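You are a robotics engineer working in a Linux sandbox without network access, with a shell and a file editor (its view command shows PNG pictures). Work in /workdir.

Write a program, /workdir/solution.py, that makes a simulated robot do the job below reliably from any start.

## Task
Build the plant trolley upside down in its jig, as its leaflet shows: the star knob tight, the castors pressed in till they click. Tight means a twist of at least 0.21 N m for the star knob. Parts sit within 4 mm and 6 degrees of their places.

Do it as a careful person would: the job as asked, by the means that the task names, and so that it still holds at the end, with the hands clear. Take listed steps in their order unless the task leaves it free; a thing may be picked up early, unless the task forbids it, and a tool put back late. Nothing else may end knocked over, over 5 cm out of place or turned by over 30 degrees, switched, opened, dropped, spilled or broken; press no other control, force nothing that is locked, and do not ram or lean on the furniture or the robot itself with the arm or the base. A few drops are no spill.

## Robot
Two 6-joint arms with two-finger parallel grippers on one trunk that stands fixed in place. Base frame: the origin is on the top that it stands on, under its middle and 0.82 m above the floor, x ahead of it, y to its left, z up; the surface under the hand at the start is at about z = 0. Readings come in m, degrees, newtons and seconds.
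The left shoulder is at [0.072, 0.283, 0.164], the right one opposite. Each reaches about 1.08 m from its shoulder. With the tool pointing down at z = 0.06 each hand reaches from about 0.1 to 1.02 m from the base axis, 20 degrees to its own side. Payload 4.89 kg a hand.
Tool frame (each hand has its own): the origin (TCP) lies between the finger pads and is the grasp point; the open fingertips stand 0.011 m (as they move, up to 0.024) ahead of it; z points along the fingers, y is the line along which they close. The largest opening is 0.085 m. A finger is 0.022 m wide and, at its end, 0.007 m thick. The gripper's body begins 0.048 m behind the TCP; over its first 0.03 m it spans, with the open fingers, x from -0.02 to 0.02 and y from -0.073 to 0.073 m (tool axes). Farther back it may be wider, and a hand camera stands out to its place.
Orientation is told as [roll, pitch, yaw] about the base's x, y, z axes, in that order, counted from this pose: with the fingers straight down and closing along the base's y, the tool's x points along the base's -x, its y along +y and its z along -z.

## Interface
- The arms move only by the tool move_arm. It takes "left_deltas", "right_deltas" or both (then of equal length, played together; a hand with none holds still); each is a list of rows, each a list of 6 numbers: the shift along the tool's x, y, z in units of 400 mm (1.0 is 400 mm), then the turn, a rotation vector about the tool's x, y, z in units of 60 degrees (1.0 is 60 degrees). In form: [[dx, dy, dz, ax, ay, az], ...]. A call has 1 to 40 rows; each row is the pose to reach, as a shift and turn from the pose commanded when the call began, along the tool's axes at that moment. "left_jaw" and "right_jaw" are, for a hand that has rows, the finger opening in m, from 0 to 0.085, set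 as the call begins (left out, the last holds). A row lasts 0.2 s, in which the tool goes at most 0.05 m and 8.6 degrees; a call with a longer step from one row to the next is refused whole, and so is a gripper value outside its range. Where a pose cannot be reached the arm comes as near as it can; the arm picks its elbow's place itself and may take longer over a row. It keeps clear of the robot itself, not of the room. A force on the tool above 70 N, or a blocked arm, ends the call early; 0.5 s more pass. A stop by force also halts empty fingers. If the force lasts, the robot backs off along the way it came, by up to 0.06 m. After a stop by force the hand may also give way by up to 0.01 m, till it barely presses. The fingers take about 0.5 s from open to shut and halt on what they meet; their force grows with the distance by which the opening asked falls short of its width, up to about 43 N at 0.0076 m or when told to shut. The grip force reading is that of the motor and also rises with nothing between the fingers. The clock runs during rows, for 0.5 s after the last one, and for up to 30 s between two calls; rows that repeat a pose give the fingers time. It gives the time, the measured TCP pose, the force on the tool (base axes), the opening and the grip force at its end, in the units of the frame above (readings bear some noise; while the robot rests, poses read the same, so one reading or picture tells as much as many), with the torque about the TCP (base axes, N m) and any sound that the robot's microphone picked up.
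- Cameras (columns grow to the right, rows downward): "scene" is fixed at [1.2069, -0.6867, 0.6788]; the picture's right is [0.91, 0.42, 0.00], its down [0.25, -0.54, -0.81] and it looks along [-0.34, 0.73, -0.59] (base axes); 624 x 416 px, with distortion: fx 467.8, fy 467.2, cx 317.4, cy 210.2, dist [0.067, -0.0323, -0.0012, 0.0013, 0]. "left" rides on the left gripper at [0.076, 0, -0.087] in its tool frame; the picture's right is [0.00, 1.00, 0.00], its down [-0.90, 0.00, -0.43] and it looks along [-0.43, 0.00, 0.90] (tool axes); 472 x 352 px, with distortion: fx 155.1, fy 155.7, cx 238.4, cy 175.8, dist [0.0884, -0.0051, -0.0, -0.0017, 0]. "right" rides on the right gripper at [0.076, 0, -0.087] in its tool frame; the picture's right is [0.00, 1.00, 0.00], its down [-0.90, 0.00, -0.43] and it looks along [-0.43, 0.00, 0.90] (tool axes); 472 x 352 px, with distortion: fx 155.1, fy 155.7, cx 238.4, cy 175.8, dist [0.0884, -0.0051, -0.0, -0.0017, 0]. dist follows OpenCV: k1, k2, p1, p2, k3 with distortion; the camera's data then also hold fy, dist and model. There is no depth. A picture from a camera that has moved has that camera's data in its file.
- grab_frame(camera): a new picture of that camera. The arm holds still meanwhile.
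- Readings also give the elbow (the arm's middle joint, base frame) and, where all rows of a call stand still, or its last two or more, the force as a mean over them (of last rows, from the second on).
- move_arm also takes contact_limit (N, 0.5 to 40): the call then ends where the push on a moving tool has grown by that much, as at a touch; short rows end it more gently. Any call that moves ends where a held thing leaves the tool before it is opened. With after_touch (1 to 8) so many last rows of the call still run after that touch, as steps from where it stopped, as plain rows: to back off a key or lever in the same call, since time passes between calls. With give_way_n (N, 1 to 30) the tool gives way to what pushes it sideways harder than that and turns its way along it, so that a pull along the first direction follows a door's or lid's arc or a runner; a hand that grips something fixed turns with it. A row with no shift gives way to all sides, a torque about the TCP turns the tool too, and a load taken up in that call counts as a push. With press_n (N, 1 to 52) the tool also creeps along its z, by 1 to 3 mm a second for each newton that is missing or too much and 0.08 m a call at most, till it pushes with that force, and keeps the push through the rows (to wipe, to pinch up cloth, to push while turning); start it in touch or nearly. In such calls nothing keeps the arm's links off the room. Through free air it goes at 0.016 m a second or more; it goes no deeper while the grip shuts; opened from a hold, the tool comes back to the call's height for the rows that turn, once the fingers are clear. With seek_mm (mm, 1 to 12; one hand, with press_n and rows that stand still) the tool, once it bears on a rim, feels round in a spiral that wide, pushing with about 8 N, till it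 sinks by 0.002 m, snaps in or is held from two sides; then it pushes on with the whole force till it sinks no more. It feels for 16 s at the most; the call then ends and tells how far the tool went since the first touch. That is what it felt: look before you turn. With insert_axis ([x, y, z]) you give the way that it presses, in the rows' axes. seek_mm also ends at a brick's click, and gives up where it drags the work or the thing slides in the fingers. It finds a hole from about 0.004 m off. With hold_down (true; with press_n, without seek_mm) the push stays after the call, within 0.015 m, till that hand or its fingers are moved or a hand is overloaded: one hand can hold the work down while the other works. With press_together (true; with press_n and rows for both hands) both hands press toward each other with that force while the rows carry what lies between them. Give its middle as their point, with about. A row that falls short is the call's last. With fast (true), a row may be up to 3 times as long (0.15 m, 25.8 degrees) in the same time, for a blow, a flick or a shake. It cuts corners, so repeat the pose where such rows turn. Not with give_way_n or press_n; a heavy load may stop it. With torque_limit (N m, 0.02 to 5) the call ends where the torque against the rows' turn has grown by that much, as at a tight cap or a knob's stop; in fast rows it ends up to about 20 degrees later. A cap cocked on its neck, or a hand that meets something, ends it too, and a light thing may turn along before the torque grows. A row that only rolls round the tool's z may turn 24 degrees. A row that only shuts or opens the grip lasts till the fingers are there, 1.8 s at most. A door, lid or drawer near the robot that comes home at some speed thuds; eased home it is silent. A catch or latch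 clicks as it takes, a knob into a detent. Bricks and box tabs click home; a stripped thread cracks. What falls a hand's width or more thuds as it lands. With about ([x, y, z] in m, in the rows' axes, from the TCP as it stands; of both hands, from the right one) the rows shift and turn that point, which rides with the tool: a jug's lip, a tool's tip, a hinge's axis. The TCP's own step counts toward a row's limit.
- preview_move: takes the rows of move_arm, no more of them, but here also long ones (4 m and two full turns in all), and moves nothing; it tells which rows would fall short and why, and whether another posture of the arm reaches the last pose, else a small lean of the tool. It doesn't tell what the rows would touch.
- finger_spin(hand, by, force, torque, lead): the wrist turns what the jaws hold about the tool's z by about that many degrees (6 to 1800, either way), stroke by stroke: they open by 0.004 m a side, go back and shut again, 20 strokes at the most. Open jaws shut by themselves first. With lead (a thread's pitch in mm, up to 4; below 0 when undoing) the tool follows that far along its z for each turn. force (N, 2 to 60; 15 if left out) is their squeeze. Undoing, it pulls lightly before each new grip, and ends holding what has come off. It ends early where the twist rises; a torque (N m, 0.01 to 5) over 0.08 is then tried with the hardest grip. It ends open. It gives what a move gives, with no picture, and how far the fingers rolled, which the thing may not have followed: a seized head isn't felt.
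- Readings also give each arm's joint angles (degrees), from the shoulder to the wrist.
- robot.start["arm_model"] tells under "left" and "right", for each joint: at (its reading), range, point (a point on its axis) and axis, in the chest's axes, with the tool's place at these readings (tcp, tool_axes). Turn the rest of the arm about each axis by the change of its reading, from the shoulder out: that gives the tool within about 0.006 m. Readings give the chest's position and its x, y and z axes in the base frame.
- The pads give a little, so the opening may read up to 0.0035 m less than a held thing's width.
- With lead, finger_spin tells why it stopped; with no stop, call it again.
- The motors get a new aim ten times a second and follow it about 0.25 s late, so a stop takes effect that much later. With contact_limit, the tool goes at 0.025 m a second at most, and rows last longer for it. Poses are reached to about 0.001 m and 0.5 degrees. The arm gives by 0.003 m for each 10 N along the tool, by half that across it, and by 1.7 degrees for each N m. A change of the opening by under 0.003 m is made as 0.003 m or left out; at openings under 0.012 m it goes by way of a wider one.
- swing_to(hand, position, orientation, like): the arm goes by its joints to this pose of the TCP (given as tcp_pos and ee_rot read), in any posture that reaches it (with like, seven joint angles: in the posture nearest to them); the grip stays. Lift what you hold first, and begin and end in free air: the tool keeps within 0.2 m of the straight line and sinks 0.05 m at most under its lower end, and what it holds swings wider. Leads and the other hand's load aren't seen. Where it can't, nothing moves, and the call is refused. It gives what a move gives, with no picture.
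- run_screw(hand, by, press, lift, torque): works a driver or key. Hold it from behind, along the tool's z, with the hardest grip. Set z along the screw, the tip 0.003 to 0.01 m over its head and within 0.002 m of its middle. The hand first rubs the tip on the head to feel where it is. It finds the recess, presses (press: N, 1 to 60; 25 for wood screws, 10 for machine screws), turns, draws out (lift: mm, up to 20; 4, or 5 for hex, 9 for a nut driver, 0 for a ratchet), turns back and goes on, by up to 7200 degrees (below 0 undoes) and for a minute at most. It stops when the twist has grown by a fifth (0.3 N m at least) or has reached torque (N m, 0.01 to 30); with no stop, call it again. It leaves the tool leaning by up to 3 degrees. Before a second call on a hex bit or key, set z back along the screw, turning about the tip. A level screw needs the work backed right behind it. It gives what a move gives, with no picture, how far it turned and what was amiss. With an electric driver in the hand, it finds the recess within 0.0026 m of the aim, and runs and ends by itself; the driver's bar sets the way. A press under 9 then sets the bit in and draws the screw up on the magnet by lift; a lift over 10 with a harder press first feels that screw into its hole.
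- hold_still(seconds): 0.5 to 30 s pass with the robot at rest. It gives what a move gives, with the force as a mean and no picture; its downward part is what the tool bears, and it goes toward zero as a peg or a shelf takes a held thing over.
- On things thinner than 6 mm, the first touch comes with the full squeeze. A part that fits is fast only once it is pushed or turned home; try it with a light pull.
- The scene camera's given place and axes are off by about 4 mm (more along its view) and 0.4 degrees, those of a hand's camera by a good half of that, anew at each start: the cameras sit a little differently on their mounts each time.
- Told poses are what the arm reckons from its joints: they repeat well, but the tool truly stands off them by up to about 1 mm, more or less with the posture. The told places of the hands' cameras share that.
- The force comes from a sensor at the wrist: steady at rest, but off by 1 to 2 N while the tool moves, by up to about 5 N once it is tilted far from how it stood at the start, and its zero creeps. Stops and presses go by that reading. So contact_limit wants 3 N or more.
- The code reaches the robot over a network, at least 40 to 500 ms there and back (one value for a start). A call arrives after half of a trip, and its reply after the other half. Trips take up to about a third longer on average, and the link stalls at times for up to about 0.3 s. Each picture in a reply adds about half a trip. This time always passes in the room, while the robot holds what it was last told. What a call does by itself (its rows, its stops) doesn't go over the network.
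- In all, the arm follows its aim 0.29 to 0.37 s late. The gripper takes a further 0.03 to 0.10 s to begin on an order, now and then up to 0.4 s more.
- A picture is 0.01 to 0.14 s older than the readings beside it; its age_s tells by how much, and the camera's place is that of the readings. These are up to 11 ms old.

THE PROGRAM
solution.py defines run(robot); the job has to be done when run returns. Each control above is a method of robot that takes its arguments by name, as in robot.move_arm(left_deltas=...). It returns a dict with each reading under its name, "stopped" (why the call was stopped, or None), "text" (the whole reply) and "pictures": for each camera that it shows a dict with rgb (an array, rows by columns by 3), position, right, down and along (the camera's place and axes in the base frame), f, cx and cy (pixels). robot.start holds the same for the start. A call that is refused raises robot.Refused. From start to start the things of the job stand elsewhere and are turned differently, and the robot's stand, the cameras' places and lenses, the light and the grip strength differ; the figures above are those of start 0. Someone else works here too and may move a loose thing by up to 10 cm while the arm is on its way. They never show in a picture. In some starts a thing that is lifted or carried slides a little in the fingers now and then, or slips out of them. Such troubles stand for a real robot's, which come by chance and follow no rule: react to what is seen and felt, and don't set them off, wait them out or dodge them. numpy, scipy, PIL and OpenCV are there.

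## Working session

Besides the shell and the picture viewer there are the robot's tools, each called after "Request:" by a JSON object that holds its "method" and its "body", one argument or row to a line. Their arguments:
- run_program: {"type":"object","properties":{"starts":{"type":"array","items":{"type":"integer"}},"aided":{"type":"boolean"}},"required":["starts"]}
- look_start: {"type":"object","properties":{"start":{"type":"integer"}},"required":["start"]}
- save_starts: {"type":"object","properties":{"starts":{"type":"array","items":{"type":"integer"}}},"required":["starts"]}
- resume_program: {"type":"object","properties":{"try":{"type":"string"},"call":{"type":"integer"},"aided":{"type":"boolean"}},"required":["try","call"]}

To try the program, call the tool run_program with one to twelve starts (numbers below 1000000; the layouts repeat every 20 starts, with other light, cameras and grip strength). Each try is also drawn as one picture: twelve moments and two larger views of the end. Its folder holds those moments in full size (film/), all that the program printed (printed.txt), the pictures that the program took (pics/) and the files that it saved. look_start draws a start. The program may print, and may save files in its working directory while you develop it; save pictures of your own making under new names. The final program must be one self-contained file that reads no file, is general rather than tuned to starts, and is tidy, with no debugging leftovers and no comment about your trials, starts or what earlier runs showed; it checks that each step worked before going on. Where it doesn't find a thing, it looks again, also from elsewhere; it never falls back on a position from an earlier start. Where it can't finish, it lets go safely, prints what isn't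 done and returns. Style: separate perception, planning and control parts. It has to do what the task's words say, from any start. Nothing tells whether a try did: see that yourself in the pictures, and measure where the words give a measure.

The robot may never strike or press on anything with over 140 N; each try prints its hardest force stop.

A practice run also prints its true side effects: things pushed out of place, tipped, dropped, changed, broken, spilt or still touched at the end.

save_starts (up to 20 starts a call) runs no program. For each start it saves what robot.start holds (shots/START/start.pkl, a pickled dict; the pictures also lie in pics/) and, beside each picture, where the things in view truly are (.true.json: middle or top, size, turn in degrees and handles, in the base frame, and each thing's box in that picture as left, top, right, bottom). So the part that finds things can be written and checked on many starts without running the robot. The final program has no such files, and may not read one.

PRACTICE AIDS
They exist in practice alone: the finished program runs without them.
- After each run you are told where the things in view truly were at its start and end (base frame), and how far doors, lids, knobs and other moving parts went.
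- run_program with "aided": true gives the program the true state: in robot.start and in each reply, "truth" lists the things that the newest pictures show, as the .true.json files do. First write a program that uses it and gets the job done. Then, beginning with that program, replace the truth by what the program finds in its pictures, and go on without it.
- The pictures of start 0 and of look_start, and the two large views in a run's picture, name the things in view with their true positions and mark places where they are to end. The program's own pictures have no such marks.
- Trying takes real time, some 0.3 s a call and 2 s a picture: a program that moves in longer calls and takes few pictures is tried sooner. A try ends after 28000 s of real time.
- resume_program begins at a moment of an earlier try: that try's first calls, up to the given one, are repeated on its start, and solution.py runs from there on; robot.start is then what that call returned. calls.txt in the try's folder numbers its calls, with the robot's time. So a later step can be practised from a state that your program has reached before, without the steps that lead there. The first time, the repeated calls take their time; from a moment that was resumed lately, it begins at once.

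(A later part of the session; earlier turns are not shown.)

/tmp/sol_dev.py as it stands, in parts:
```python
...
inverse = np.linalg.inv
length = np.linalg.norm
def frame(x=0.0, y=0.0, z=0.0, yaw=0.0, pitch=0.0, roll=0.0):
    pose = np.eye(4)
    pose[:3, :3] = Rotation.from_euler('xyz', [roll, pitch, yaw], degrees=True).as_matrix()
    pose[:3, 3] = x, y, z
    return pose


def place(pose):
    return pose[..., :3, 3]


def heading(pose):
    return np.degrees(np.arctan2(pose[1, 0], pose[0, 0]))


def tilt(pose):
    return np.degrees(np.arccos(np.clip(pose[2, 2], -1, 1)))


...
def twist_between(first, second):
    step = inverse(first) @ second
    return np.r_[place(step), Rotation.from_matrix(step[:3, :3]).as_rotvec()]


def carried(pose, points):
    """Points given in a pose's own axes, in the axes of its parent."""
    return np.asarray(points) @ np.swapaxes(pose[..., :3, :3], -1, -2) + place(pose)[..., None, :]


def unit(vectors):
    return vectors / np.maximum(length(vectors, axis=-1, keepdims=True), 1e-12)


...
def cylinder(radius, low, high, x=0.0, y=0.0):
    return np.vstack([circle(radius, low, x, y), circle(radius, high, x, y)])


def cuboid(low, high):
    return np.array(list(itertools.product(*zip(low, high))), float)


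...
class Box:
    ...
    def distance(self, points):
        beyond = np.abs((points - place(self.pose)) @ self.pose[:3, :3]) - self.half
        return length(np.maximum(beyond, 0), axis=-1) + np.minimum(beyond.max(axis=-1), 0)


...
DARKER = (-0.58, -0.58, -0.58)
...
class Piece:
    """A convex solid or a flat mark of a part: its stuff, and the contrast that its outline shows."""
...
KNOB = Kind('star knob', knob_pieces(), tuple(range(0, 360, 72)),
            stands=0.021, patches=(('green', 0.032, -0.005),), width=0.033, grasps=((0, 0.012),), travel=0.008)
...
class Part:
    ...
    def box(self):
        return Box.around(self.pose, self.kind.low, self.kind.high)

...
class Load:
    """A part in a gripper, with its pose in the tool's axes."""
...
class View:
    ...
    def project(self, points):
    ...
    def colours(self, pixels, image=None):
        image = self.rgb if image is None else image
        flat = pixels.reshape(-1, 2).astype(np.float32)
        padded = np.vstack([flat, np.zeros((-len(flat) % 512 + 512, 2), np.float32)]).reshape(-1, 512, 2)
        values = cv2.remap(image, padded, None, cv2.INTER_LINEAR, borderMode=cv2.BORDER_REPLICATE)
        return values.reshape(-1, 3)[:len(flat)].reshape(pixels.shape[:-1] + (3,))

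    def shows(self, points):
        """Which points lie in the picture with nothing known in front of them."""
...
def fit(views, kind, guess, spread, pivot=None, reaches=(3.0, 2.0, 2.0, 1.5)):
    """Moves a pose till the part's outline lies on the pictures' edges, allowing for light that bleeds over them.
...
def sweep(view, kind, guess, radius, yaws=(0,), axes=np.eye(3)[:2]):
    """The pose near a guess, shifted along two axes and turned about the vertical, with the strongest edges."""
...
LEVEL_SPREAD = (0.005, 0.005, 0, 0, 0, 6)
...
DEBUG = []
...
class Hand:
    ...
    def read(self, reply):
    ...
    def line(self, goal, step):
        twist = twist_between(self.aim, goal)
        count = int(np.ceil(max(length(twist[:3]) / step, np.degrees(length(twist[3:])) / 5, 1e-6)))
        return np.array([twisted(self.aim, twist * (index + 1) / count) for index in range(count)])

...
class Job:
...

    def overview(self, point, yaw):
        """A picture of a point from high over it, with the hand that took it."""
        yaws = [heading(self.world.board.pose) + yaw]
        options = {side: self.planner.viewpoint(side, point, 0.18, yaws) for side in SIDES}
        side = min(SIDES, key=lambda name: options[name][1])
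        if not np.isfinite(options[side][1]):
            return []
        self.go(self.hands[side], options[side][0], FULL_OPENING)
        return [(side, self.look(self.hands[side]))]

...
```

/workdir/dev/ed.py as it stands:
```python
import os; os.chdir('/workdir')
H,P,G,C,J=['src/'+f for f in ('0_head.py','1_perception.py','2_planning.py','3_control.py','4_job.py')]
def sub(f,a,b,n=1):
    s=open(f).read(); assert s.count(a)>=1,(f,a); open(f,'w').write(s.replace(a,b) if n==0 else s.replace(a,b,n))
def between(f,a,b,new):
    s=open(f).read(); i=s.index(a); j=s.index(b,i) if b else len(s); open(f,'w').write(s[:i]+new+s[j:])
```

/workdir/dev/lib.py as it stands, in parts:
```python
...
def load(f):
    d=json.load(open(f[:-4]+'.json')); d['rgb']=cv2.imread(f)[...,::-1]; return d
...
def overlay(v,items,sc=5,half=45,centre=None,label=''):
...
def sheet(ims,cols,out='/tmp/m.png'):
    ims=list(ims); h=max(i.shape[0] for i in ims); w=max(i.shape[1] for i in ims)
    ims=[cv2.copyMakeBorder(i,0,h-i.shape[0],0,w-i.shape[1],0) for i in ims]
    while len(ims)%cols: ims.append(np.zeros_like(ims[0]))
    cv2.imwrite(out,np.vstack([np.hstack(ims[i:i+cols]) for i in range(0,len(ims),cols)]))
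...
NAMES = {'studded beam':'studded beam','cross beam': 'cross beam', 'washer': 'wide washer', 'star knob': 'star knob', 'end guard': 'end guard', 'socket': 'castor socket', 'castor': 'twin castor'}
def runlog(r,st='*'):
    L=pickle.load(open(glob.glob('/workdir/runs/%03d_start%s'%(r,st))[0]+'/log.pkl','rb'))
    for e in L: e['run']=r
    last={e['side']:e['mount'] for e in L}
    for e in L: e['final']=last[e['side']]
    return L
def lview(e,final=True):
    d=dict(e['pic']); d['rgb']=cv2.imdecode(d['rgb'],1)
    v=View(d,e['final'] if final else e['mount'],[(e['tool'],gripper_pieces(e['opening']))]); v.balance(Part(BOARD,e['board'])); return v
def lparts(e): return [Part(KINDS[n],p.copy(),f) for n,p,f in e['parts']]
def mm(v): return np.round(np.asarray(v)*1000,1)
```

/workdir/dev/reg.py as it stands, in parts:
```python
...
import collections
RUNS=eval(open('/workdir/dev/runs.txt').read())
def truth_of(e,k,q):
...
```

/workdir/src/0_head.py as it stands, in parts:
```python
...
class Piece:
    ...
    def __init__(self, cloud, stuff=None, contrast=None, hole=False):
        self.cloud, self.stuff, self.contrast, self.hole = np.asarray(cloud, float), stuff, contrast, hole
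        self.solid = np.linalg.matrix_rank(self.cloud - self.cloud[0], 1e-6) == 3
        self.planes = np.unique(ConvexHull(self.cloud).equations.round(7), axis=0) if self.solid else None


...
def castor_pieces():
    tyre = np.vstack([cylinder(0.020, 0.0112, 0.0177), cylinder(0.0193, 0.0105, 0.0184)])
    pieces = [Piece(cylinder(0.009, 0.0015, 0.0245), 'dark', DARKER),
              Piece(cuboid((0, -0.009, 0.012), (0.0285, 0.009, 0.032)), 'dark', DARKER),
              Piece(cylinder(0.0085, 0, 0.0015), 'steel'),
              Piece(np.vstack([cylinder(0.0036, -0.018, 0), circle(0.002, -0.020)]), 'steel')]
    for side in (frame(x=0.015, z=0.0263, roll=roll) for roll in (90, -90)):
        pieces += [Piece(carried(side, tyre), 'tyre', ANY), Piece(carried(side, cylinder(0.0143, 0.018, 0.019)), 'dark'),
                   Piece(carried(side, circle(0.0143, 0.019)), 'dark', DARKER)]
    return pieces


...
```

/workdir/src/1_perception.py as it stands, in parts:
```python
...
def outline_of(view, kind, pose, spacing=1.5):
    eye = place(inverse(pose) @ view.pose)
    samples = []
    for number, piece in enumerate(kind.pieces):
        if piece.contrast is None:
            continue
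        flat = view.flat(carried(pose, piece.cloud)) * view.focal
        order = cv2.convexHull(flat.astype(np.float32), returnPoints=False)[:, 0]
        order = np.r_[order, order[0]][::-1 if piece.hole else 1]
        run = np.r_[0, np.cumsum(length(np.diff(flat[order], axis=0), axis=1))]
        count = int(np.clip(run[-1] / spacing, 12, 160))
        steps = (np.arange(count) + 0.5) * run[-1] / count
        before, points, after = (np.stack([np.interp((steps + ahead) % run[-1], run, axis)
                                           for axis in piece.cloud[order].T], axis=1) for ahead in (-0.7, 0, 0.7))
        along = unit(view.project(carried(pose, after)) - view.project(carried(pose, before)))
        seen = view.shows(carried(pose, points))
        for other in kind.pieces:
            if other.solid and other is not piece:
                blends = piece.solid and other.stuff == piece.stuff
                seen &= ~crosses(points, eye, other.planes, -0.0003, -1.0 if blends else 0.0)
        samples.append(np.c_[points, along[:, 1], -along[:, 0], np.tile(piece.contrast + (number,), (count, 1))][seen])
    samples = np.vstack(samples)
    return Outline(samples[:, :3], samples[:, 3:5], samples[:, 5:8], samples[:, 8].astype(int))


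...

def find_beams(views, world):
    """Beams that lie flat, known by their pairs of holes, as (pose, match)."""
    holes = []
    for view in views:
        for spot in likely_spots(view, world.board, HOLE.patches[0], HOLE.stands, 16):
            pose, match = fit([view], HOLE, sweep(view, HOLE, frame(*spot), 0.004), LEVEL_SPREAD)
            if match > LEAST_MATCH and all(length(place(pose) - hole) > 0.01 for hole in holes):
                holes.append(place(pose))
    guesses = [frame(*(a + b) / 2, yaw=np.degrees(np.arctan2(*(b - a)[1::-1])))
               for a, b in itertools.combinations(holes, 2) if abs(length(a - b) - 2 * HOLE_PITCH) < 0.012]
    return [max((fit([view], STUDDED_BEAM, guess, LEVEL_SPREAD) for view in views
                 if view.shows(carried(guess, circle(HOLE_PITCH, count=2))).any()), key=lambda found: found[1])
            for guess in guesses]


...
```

View /tmp/m.png

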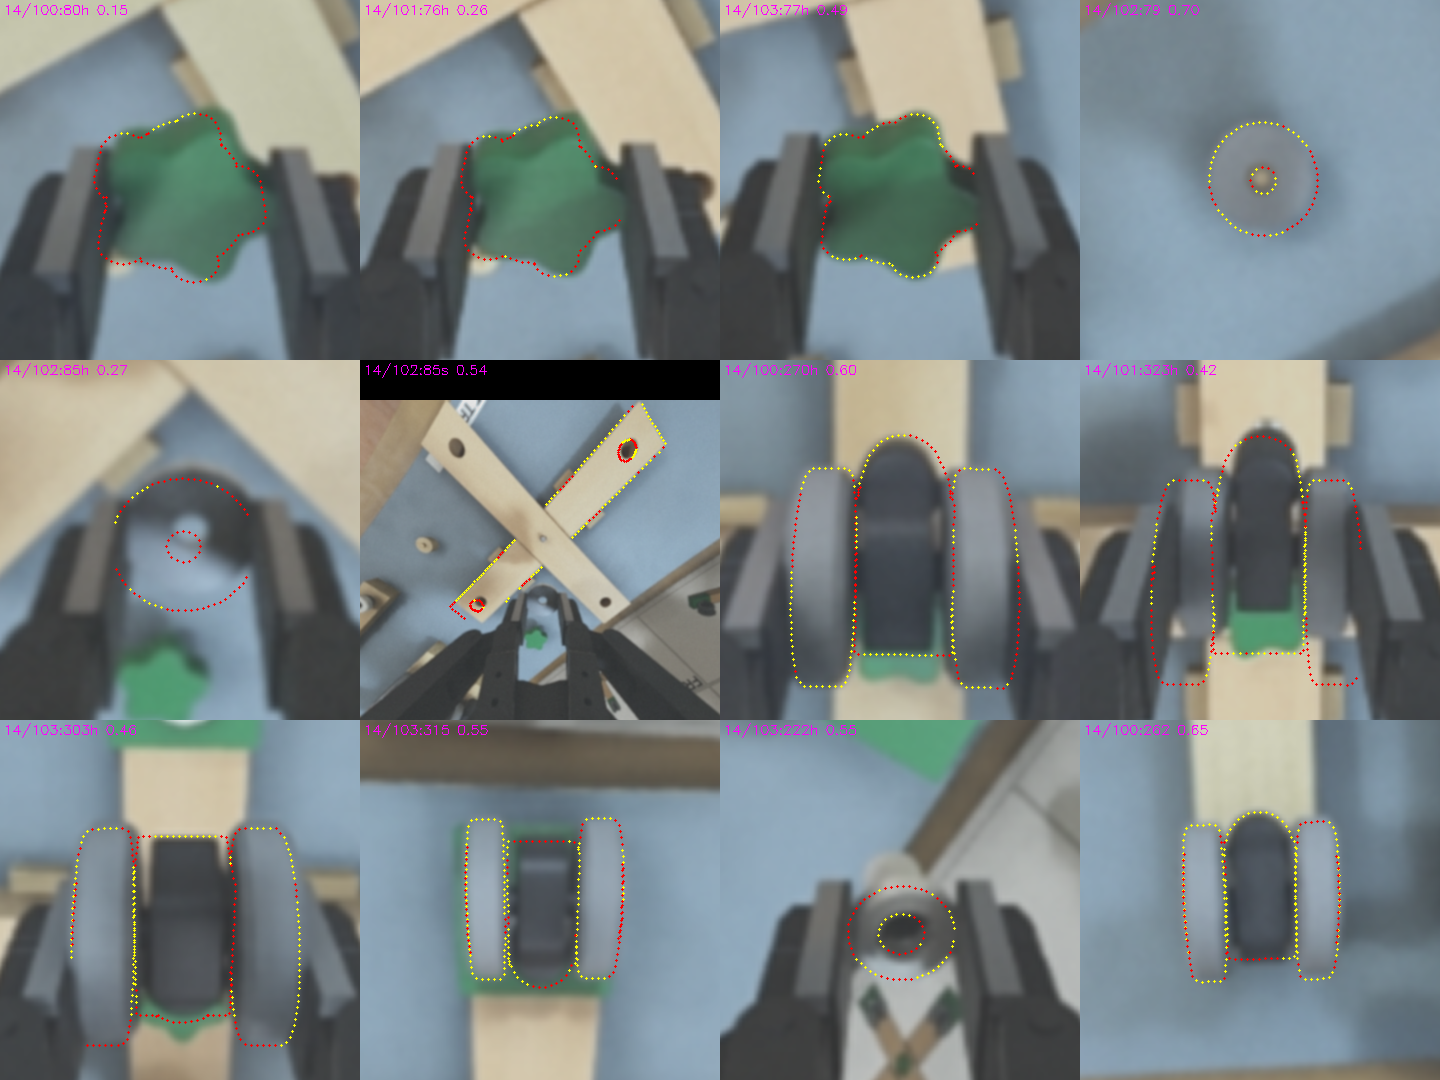

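```bash
cd /workdir; python3 - <<'E'
import sys; sys.path.insert(0,'/workdir/dev')
from ed import *
sub(H,"Piece(cylinder(0.009, 0.0015, 0.0245), 'dark', DARKER)","Piece(cylinder(0.0086, 0.0015, 0.0245), 'dark', DARKER)")
sub(H,"cuboid((0, -0.009, 0.012), (0.0285, 0.009, 0.032))","cuboid((0, -0.0072, 0.012), (0.0285, 0.0072, 0.032))")
sub(H,"""        self.solid = np.linalg.matrix_rank(self.cloud - self.cloud[0], 1e-6) == 3
""","""        _, extents, axes = np.linalg.svd(self.cloud - self.cloud[0], full_matrices=False)
        self.solid, self.normal = extents[2] > 1e-6, axes[2]
""")
sub(P,"""        if piece.contrast is None:
            continue
""","""        if piece.contrast is None or not piece.solid and abs(unit(eye - piece.cloud.mean(axis=0)) @ piece.normal) < 0.25:
            continue
""")
sub(P,"    samples = []\n    for number, piece","    samples = [np.zeros((0, 9))]\n    for number, piece")
sub(P,'''def find_beams(''','''def find_held(view, tool, load):
    """How a part lies in the fingers: as it was taken, or slid and tipped between the pads. Gives (hold, match, slid)."""
    kind = load.part.kind
    pivot = tool @ frame(z=0.015)
    down = -tool[2, :3] * (1, 0, 1)
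    found = []
    for slide, tip in itertools.product((0, -0.003, 0.003, 0.006, 0.01, 0.014, 0.018, 0.022, 0.026), (0, -12, 12, -25, 25, -40, 40)):
        guess = pivot @ frame(*down * slide, pitch=tip) @ inverse(pivot) @ tool @ load.hold
        spread = (0.001, 0.001, 0.002, 0.2, 5, 0.3) if slide or tip else (0.001, 0.001, 0.0003, 0.2, 1, 0.3)
        if Part(kind, guess).box.distance(place(tool @ frame(z=0.02))) < 0.004:
            pose, match = fit([view], kind.whole, guess, spread, pivot)
            found.append((inverse(tool) @ pose, match, bool(slide or tip)))
    DEBUG[:] = found
    return max(found, key=lambda item: item[1] - 0.15 * item[2])


def find_beams(''')
E
cat > dev/held.py <<'E'
from lib import *
import time
RUNS=eval(open('/workdir/dev/runs.txt').read()); ims=[]
for r,st in RUNS:
    for e in runlog(r,st):
        if not e['load'] or (sys.argv[1:] and lparts(e)[e['load'][0]].kind.name not in sys.argv[1:]): continue
        P=lparts(e); v=lview(e); p=P[e['load'][0]]; hold=e['load'][1].copy()
        hold[1,3]-=carried(hold,[p.kind.middle])[0,1]
        t0=time.time(); h,m,slid=find_held(v,e['tool'],Load(p,hold))
        b=max(DEBUG[1:],key=lambda i:i[1]); q=e['tool']@h
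        ts=[t for t in e['truth'] if t['name']==NAMES[p.kind.name]]; c=carried(q,[p.kind.middle])[0]; t=min(ts,key=lambda t:length(np.array(t['centre'])-c))
        f=lambda h:'%s %3.0f'%(mm(carried(h,[p.kind.middle])[0]-carried(hold,[p.kind.middle])[0]),np.degrees(Rotation.from_matrix(h[:3,:3]@hold[:3,:3].T).as_rotvec()[1]))
        print('%d/%d:%d %-10s %s nom %.2f %s | alt %.2f %s | true-est %s tilt %d/%.0f'%(r,st,e['n'],p.kind.name,'SLID' if slid else '    ',DEBUG[0][1],f(DEBUG[0][0]),b[1],f(b[0]),mm(np.array(t['centre'])-c),t['tilt'],tilt(q)))
        if slid or m<0.55: ims.append(overlay(v,[(p.kind.whole,q)],3,50,label='%d:%d %.2f'%(st,e['n'],m)))
sheet(ims,5)
E
cd dev; python3 held.py
```

```text
14/100:44 cross beam      nom 0.91 [ 1.   0.7 -0.8]   1 | alt 0.90 [ 0.8  0.7 -0.7]   1 | true-est [ 0.1  0.1 -0.7] tilt 0/1
14/100:64 washer          nom 0.72 [-0.1 -0.7  0.1]   0 | alt 0.73 [-2.2 -0.6  3.2]  -9 | true-est [ 0.7 -2.  -0.1] tilt 1/0
14/100:80 star knob       nom 0.23 [-0.1  0.8 -0. ]  -0 | alt 0.21 [-0.5  0.6  2.6]  -2 | true-est [-0.2 -1.2  0.3] tilt 0/0
14/100:126 end guard       nom 0.98 [ 2.1 -1.1  0.6]  -0 | alt 0.98 [ 1.8 -1.1  1.4]   0 | true-est [ 0.2 -1.1 -0.7] tilt 0/0
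14/100:144 end guard       nom 0.83 [ 1.3 -0.6  0.3]  -0 | alt 0.85 [ 0.4 -0.4  1.7]  -1 | true-est [ 0.2 -2.   0.3] tilt 0/0
14/100:162 end guard       nom 0.86 [ 0.9 -1.3 -0.1]   0 | alt 0.87 [ 1.2 -1.3 -0.6]   1 | true-est [-0.2  1.  -0.1] tilt 0/0
14/100:190 end guard       nom 0.89 [-0.8 -1.1  0. ]  -1 | alt 0.89 [-1.  -1.1  0.2]  -1 | true-est [ 0.8  1.4 -0.1] tilt 0/0
14/100:208 socket     SLID nom 0.16 [ 0.6  0.4 -3.7]  -1 | alt 0.20 [ 5.3  0.5 -1.9]  11 | true-est [ 28.1 171.6 -59.4] tilt 0/11
14/100:223 socket          nom 0.79 [-0.2 -0.8  0. ]  -0 | alt 0.90 [-0.9 -0.7  2.1]  -2 | true-est [ 0.5 -1.3  0.1] tilt 0/0
14/100:238 socket          nom 0.77 [-0.2 -0.1  0. ]  -0 | alt 0.80 [-0.9  0.2  1.3]  -2 | true-est [ 0.4 -0.7 -0.4] tilt 1/0
14/100:253 socket          nom 0.84 [-0.4 -0.7 -0. ]  -0 | alt 0.92 [ 0.4 -0.7 -1.2]  -0 | true-est [ 1.2 -1.2 -0.2] tilt 0/0
14/100:270 castor          nom 0.62 [ 1.4 -0.7  0.1]  -0 | alt 0.75 [-0.3 -1.6  2.2]   1 | true-est [ 1.4 -0.2  0. ] tilt 0/0
14/101:44 cross beam      nom 0.91 [0.5 1.4 0.4]  -0 | alt 0.91 [0.4 1.4 0.7]  -0 | true-est [-0.6  1.   0.2] tilt 0/0
14/101:61 washer          nom 0.74 [0.6 0.8 0.1]   0 | alt 0.79 [-1.8  0.8  3.5]  -8 | true-est [ 2.2 -0.3 -0. ] tilt 0/0
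14/101:76 star knob       nom 0.31 [0.5 0.9 0. ]   0 | alt 0.33 [-1.   1.2  1. ] -12 | true-est [ 0.8  0.  -0.9] tilt 0/0
14/101:108 end guard       nom 0.96 [-1.7  0.1 -0.2]   0 | alt 0.96 [-1.8  0.1  0.1]   1 | true-est [ 2.  -0.4  0.3] tilt 0/0
14/101:138 end guard       nom 0.72 [-0.8  1.6 -0.4]  -2 | alt 0.82 [-1.3  1.5 -0.7]   1 | true-est [ 1.4  0.3 -0.6] tilt 0/2
14/101:156 end guard       nom 0.84 [ 1.1 -0.8  0.3]   0 | alt 0.85 [ 0.4 -0.8  1.6]  -0 | true-est [0.3 0.4 0.3] tilt 0/0
14/101:172 end guard       nom 0.80 [ 1.1 -0.3  0.3]   0 | alt 0.82 [ 0.2 -0.3  1.6]  -0 | true-est [-0.6  0.9  0.2] tilt 0/0
14/101:190 socket          nom 0.81 [-0.  0. -0.]   0 | alt 0.89 [-3.   0.5 -0.7] -11 | true-est [ 1.7 -0.9  0.5] tilt 0/0
14/101:205 socket          nom 0.88 [-0.7  1.  -0.1]  -1 | alt 0.91 [-11.4   0.7   0.7] -41 | true-est [ 1.5 -0.6  1.1] tilt 0/1
14/101:221 socket          nom 0.82 [-0.1  0.7 -0. ]  -1 | alt 0.85 [-11.3   0.4   0.6] -42 | true-est [1.7 0.3 0.5] tilt 0/0
14/101:236 socket          nom 0.88 [-0.7  1.2 -0. ]   0 | alt 0.93 [ 0.4  1.2 -1.6]  -0 | true-est [ 1.9 -0.4 -0.4] tilt 1/0
14/101:254 castor          nom 0.76 [-1.7 -0.2 -0.1]  -0 | alt 0.76 [-1.9 -0.2  0.4]  -1 | true-est [ 2.8 -0.2  1.3] tilt 1/1
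14/101:279 castor          nom 0.82 [-0.7  1.5  0. ]  -0 | alt 0.77 [-1.6  1.5  2. ]  -3 | true-est [ 1.3 -1.6  0.8] tilt 0/0
14/101:302 castor          nom 0.56 [-0.9  0.6 -0.1]  -0 | alt 0.62 [ 1.8  0.1 -4.5]  12 | true-est [-0.  -0.1  0.7] tilt 2/0
14/101:323 castor     SLID nom 0.43 [ 0.1 -0.2  0. ]   0 | alt 0.71 [-5.4  1.4 19.3]  -0 | true-est [ 0.7 -0.5 -2.4] tilt 5/0
14/102:67 cross beam      nom 0.94 [ 0.8  1.8 -0.4]   0 | alt 0.95 [ 0.9  1.8 -0.6]   0 | true-est [-0.6  1.3  0.6] tilt 0/0
14/102:85 washer     SLID nom 0.31 [0.3 0.2 0. ]   0 | alt 0.65 [0.6 0.7 3.8]   4 | true-est [ 0.7 -1.3  4.7] tilt 1/4
14/103:44 cross beam      nom 0.93 [-0.1  0.5  0.4]  -0 | alt 0.93 [-0.1  0.5  1. ]   0 | true-est [-1.1 -0.4  0.3] tilt 0/1
14/103:61 washer          nom 0.89 [0.2 1.5 0.1]   0 | alt 0.92 [ 0.3  1.6 -0.2]   3 | true-est [ 1.   0.9 -0.1] tilt 0/0
14/103:77 star knob       nom 0.49 [0.8 1.3 0. ]   0 | alt 0.50 [-0.5  1.4  1.8]  -1 | true-est [ 1.8  2.4 -0.3] tilt 0/0
14/103:109 end guard       nom 0.92 [-2.3  1.3 -0.2]  -0 | alt 0.94 [-2.2  1.3  0. ]   2 | true-est [1.6 1.  0.4] tilt 0/0
14/103:139 end guard       nom 0.84 [1.5 0.8 0.2]   0 | alt 0.85 [0.8 0.9 1. ]  -0 | true-est [ 0.3  1.2 -0.4] tilt 0/0
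14/103:156 end guard       nom 0.86 [-1.   0.1  0.1]   0 | alt 0.87 [-1.1  0.1  0.2]   1 | true-est [-0.8 -0.2 -0.2] tilt 0/0
14/103:172 end guard       nom 0.82 [ 0.1 -0.6  0. ]   0 | alt 0.82 [ 0.1 -0.6 -0. ]   0 | true-est [-0.3 -1.3  0.1] tilt 0/0
14/103:191 socket          nom 0.89 [0.2 1.4 0. ]   0 | alt 0.87 [-2.5  1.4 -0.5] -11 | true-est [1.5 1.  0.3] tilt 2/0
14/103:207 socket          nom 0.75 [-1.   1.5 -0.1]  -0 | alt 0.81 [-2.5  1.8  0. ]  -9 | true-est [1.1 1.3 1. ] tilt 5/0
14/103:222 socket          nom 0.62 [0.  0.7 0. ]  -0 | alt 0.66 [-1.1  0.5  2.5]  -4 | true-est [1.1 1.2 0.6] tilt 7/0
14/103:238 socket          nom 0.79 [-1.4  1.4 -0.1]  -0 | alt 0.91 [-3.7  1.8 -0.4] -13 | true-est [1.1 1.1 0.8] tilt 5/0
14/103:256 castor          nom 0.69 [-2.7  1.  -0.2]  -0 | alt 0.65 [-2.9  0.9  0.5]  -2 | true-est [2.1 1.1 1.7] tilt 1/0
14/103:279 castor          nom 0.86 [-1.2  1.5 -0.1]  -0 | alt 0.84 [-1.   1.5 -0.8]  -3 | true-est [ 0.8 -0.1  1. ] tilt 0/0
14/103:303 castor          nom 0.44 [ 1.1 -0.5  0. ]  -0 | alt 0.55 [-2.7 -0.6  4.4] -11 | true-est [-0.2  0.2  0.4] tilt 0/0
14/103:323 castor          nom 0.60 [-0.6  0.1  0. ]  -0 | alt 0.71 [-1.9  0.5  3.9]  -3 | true-est [0.3 0.1 0.4] tilt 1/0
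15/104:45 cross beam      nom 0.96 [-0.3  0.7 -0.3]   0 | alt 0.95 [-0.3  0.7 -0.3]   0 | true-est [1.4 1.2 0.1] tilt 0/0
```

View /tmp/m.png

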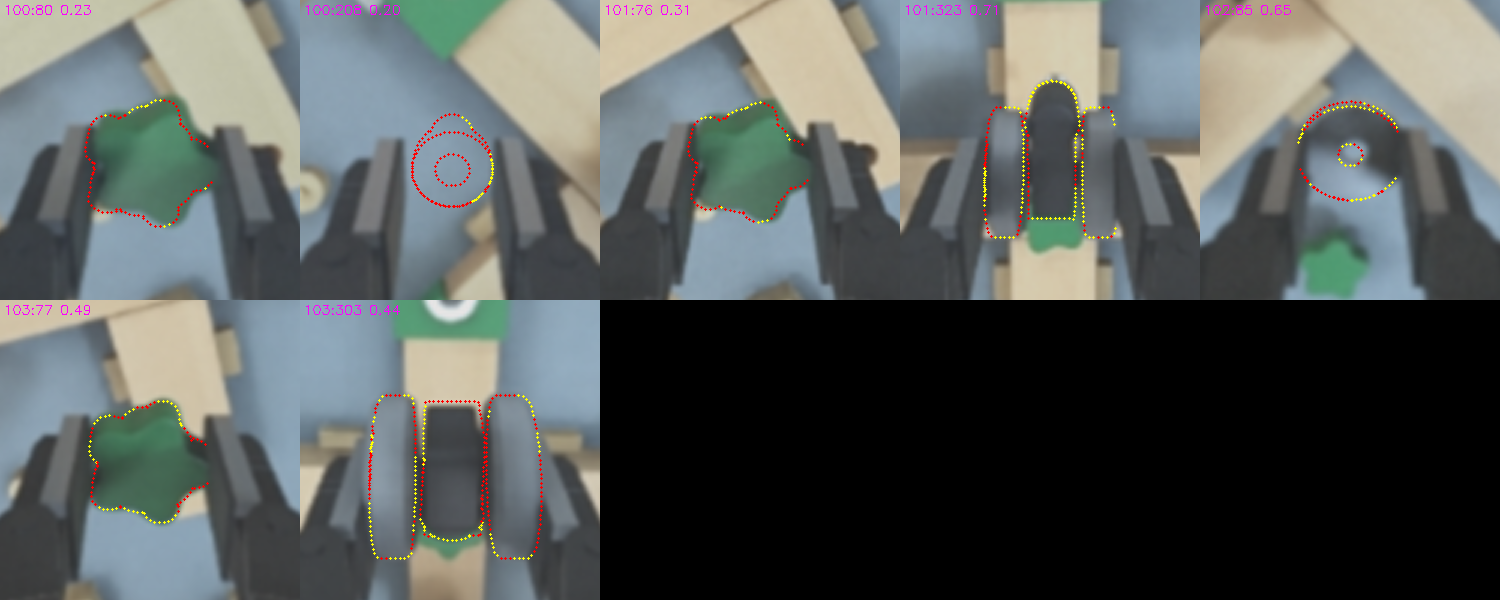

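```bash
cd /workdir/dev; cat > r7.py <<'E'
from lib import *
ims=[]
for st,n0,n in ((100,74,80),(101,70,76),(103,71,77)):
    L={e['n']:e for e in runlog(14,st)}
    e=L[n]; P=lparts(e); v=lview(e); p=P[e['load'][0]]; hold=e['load'][1].copy(); print(mm(place(hold)),heading(hold),e['opening'])
    q,m=fit([v],KNOB,e['tool']@hold,(0.004,0.004,0.004,5,5,8),reaches=(5.,4.,3.,2.,1.5)); print(m,mm(place(inverse(e['tool'])@q)),np.degrees(twist_between(e['tool']@hold,q)[3:]))
    ims.append(overlay(v,[(KNOB,q)],7,36))
    e=max([x for x in L.values() if x['n']<n],key=lambda x:x['n']); P=lparts(e); v=lview(e); p=P[e['part']]
    q,m=fit([v],KNOB,sweep(v,KNOB,p.pose,0.005,range(0,72,8)),LEVEL_SPREAD); ims.append(overlay(v,[(KNOB,q)],7,36))
sheet(ims[::2]+ims[1::2],3)
E
python3 r7.py
```

```text
[ 0.  -1.4 11.7] -179.9426138868354 0.0328
0.5125208420947059 [ 1.2  1.6 11.2] [ 1.424  -0.8307  0.6217]
[ 0.1 -1.2 11.7] -179.93174552692298 0.0329
0.6439654266383991 [ 1.4  1.7 11.4] [-0.6427 -0.2367  0.1852]
[-0.1 -1.2 10.7] -179.88227948169472 0.0328
0.49631726767978296 [ 0.6  0.4 11.1] [-1.1409 -0.5823 -1.0356]
```

View /tmp/m.png

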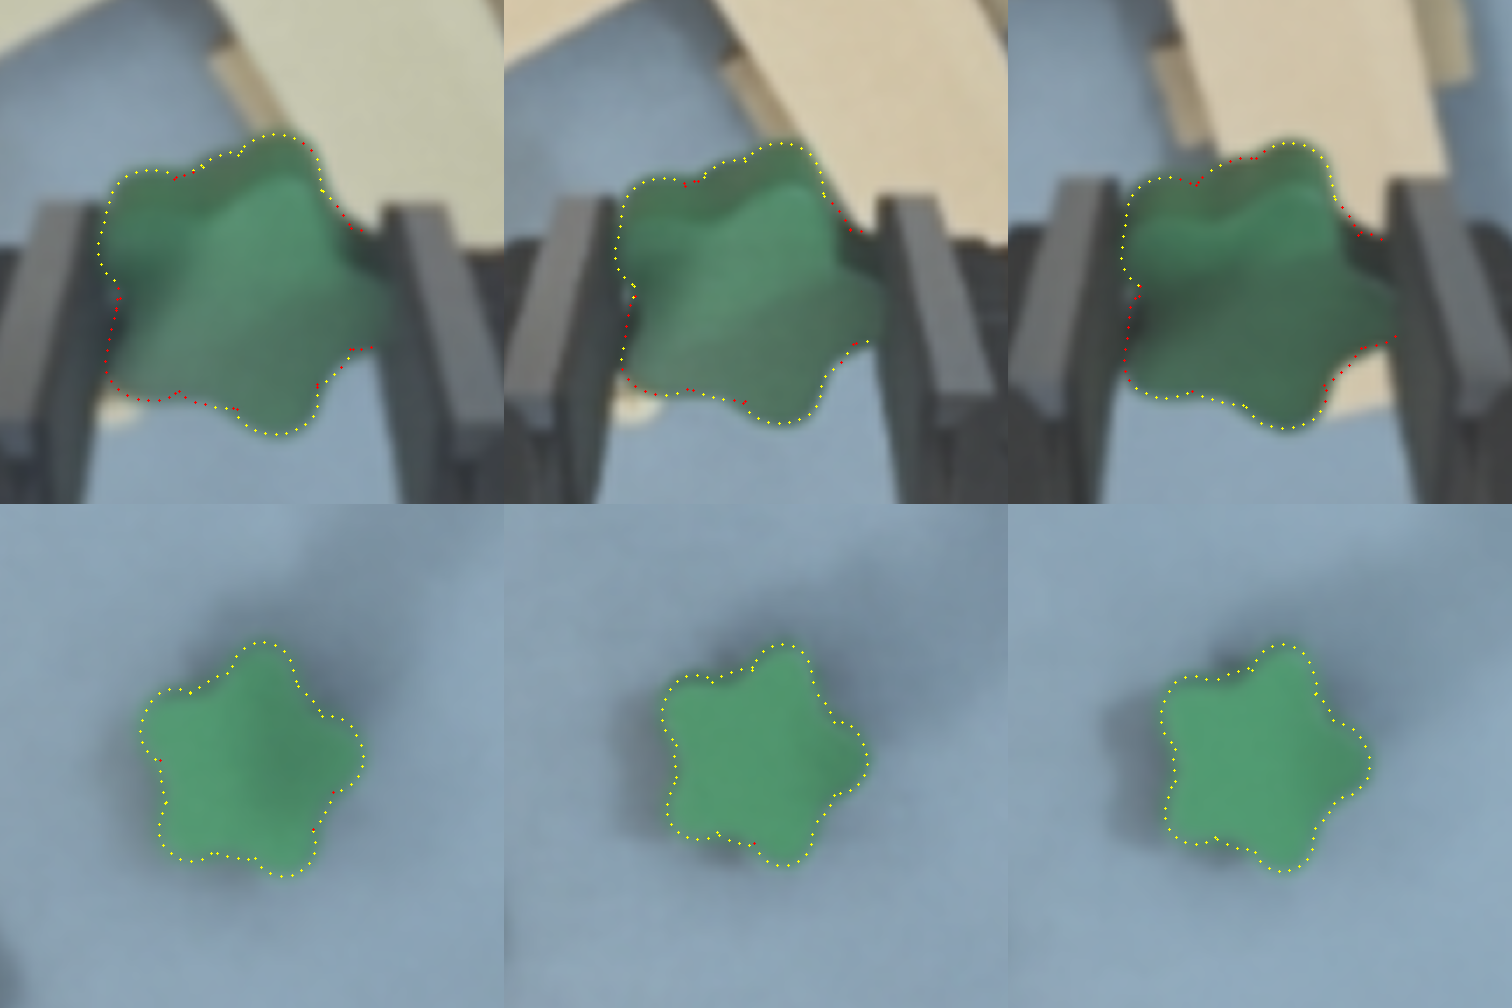

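```bash
cd /workdir/dev; cat > r8.py <<'E'
from lib import *
L=runlog(14,103); es=[e for e in L if e['tag'] in('overview',)][:8]
L2=[e for e in runlog(15) if e['tag']=='overview'][-10:]
def mosaic(es,z,x0,x1,y0,y1,p=0.0005):
    xs,ys=np.arange(x0,x1,p),np.arange(y0,y1,p); g=np.stack(np.meshgrid(xs,ys,[z],indexing='ij'),-1)[:,:,0]; best=np.zeros(g.shape[:2]); im=np.zeros(g.shape,np.uint8)
    for e in es:
        v=lview(e); w=unit(place(v.pose)-g)[...,2]*v.shows(g.reshape(-1,3)).reshape(g.shape[:2]); c=v.colours(v.project(g)); im[w>best]=np.clip(c[w>best],0,255); best=np.maximum(best,w)
    im=im[...,::-1].copy()
    for x in np.arange(np.ceil(x0*50)/50,x1,0.02): cv2.line(im,(0,int((x-x0)/p)),(8,int((x-x0)/p)),(0,0,255)); cv2.putText(im,'%.2f'%x,(10,int((x-x0)/p)+4),0,0.35,(0,0,255))
    for y in np.arange(np.ceil(y0*50)/50,y1,0.02): cv2.line(im,(int((y-y0)/p),0),(int((y-y0)/p),8),(0,0,255)); cv2.putText(im,'%.2f'%y,(int((y-y0)/p)-12,20),0,0.33,(0,0,255))
    return im
sheet([mosaic(es,0.022,0.69,1.02,-0.1,0.56),mosaic(L2,0.031,0.69,1.02,-0.1,0.56)],1)
E
python3 r8.py
```

```text
(no output)
```

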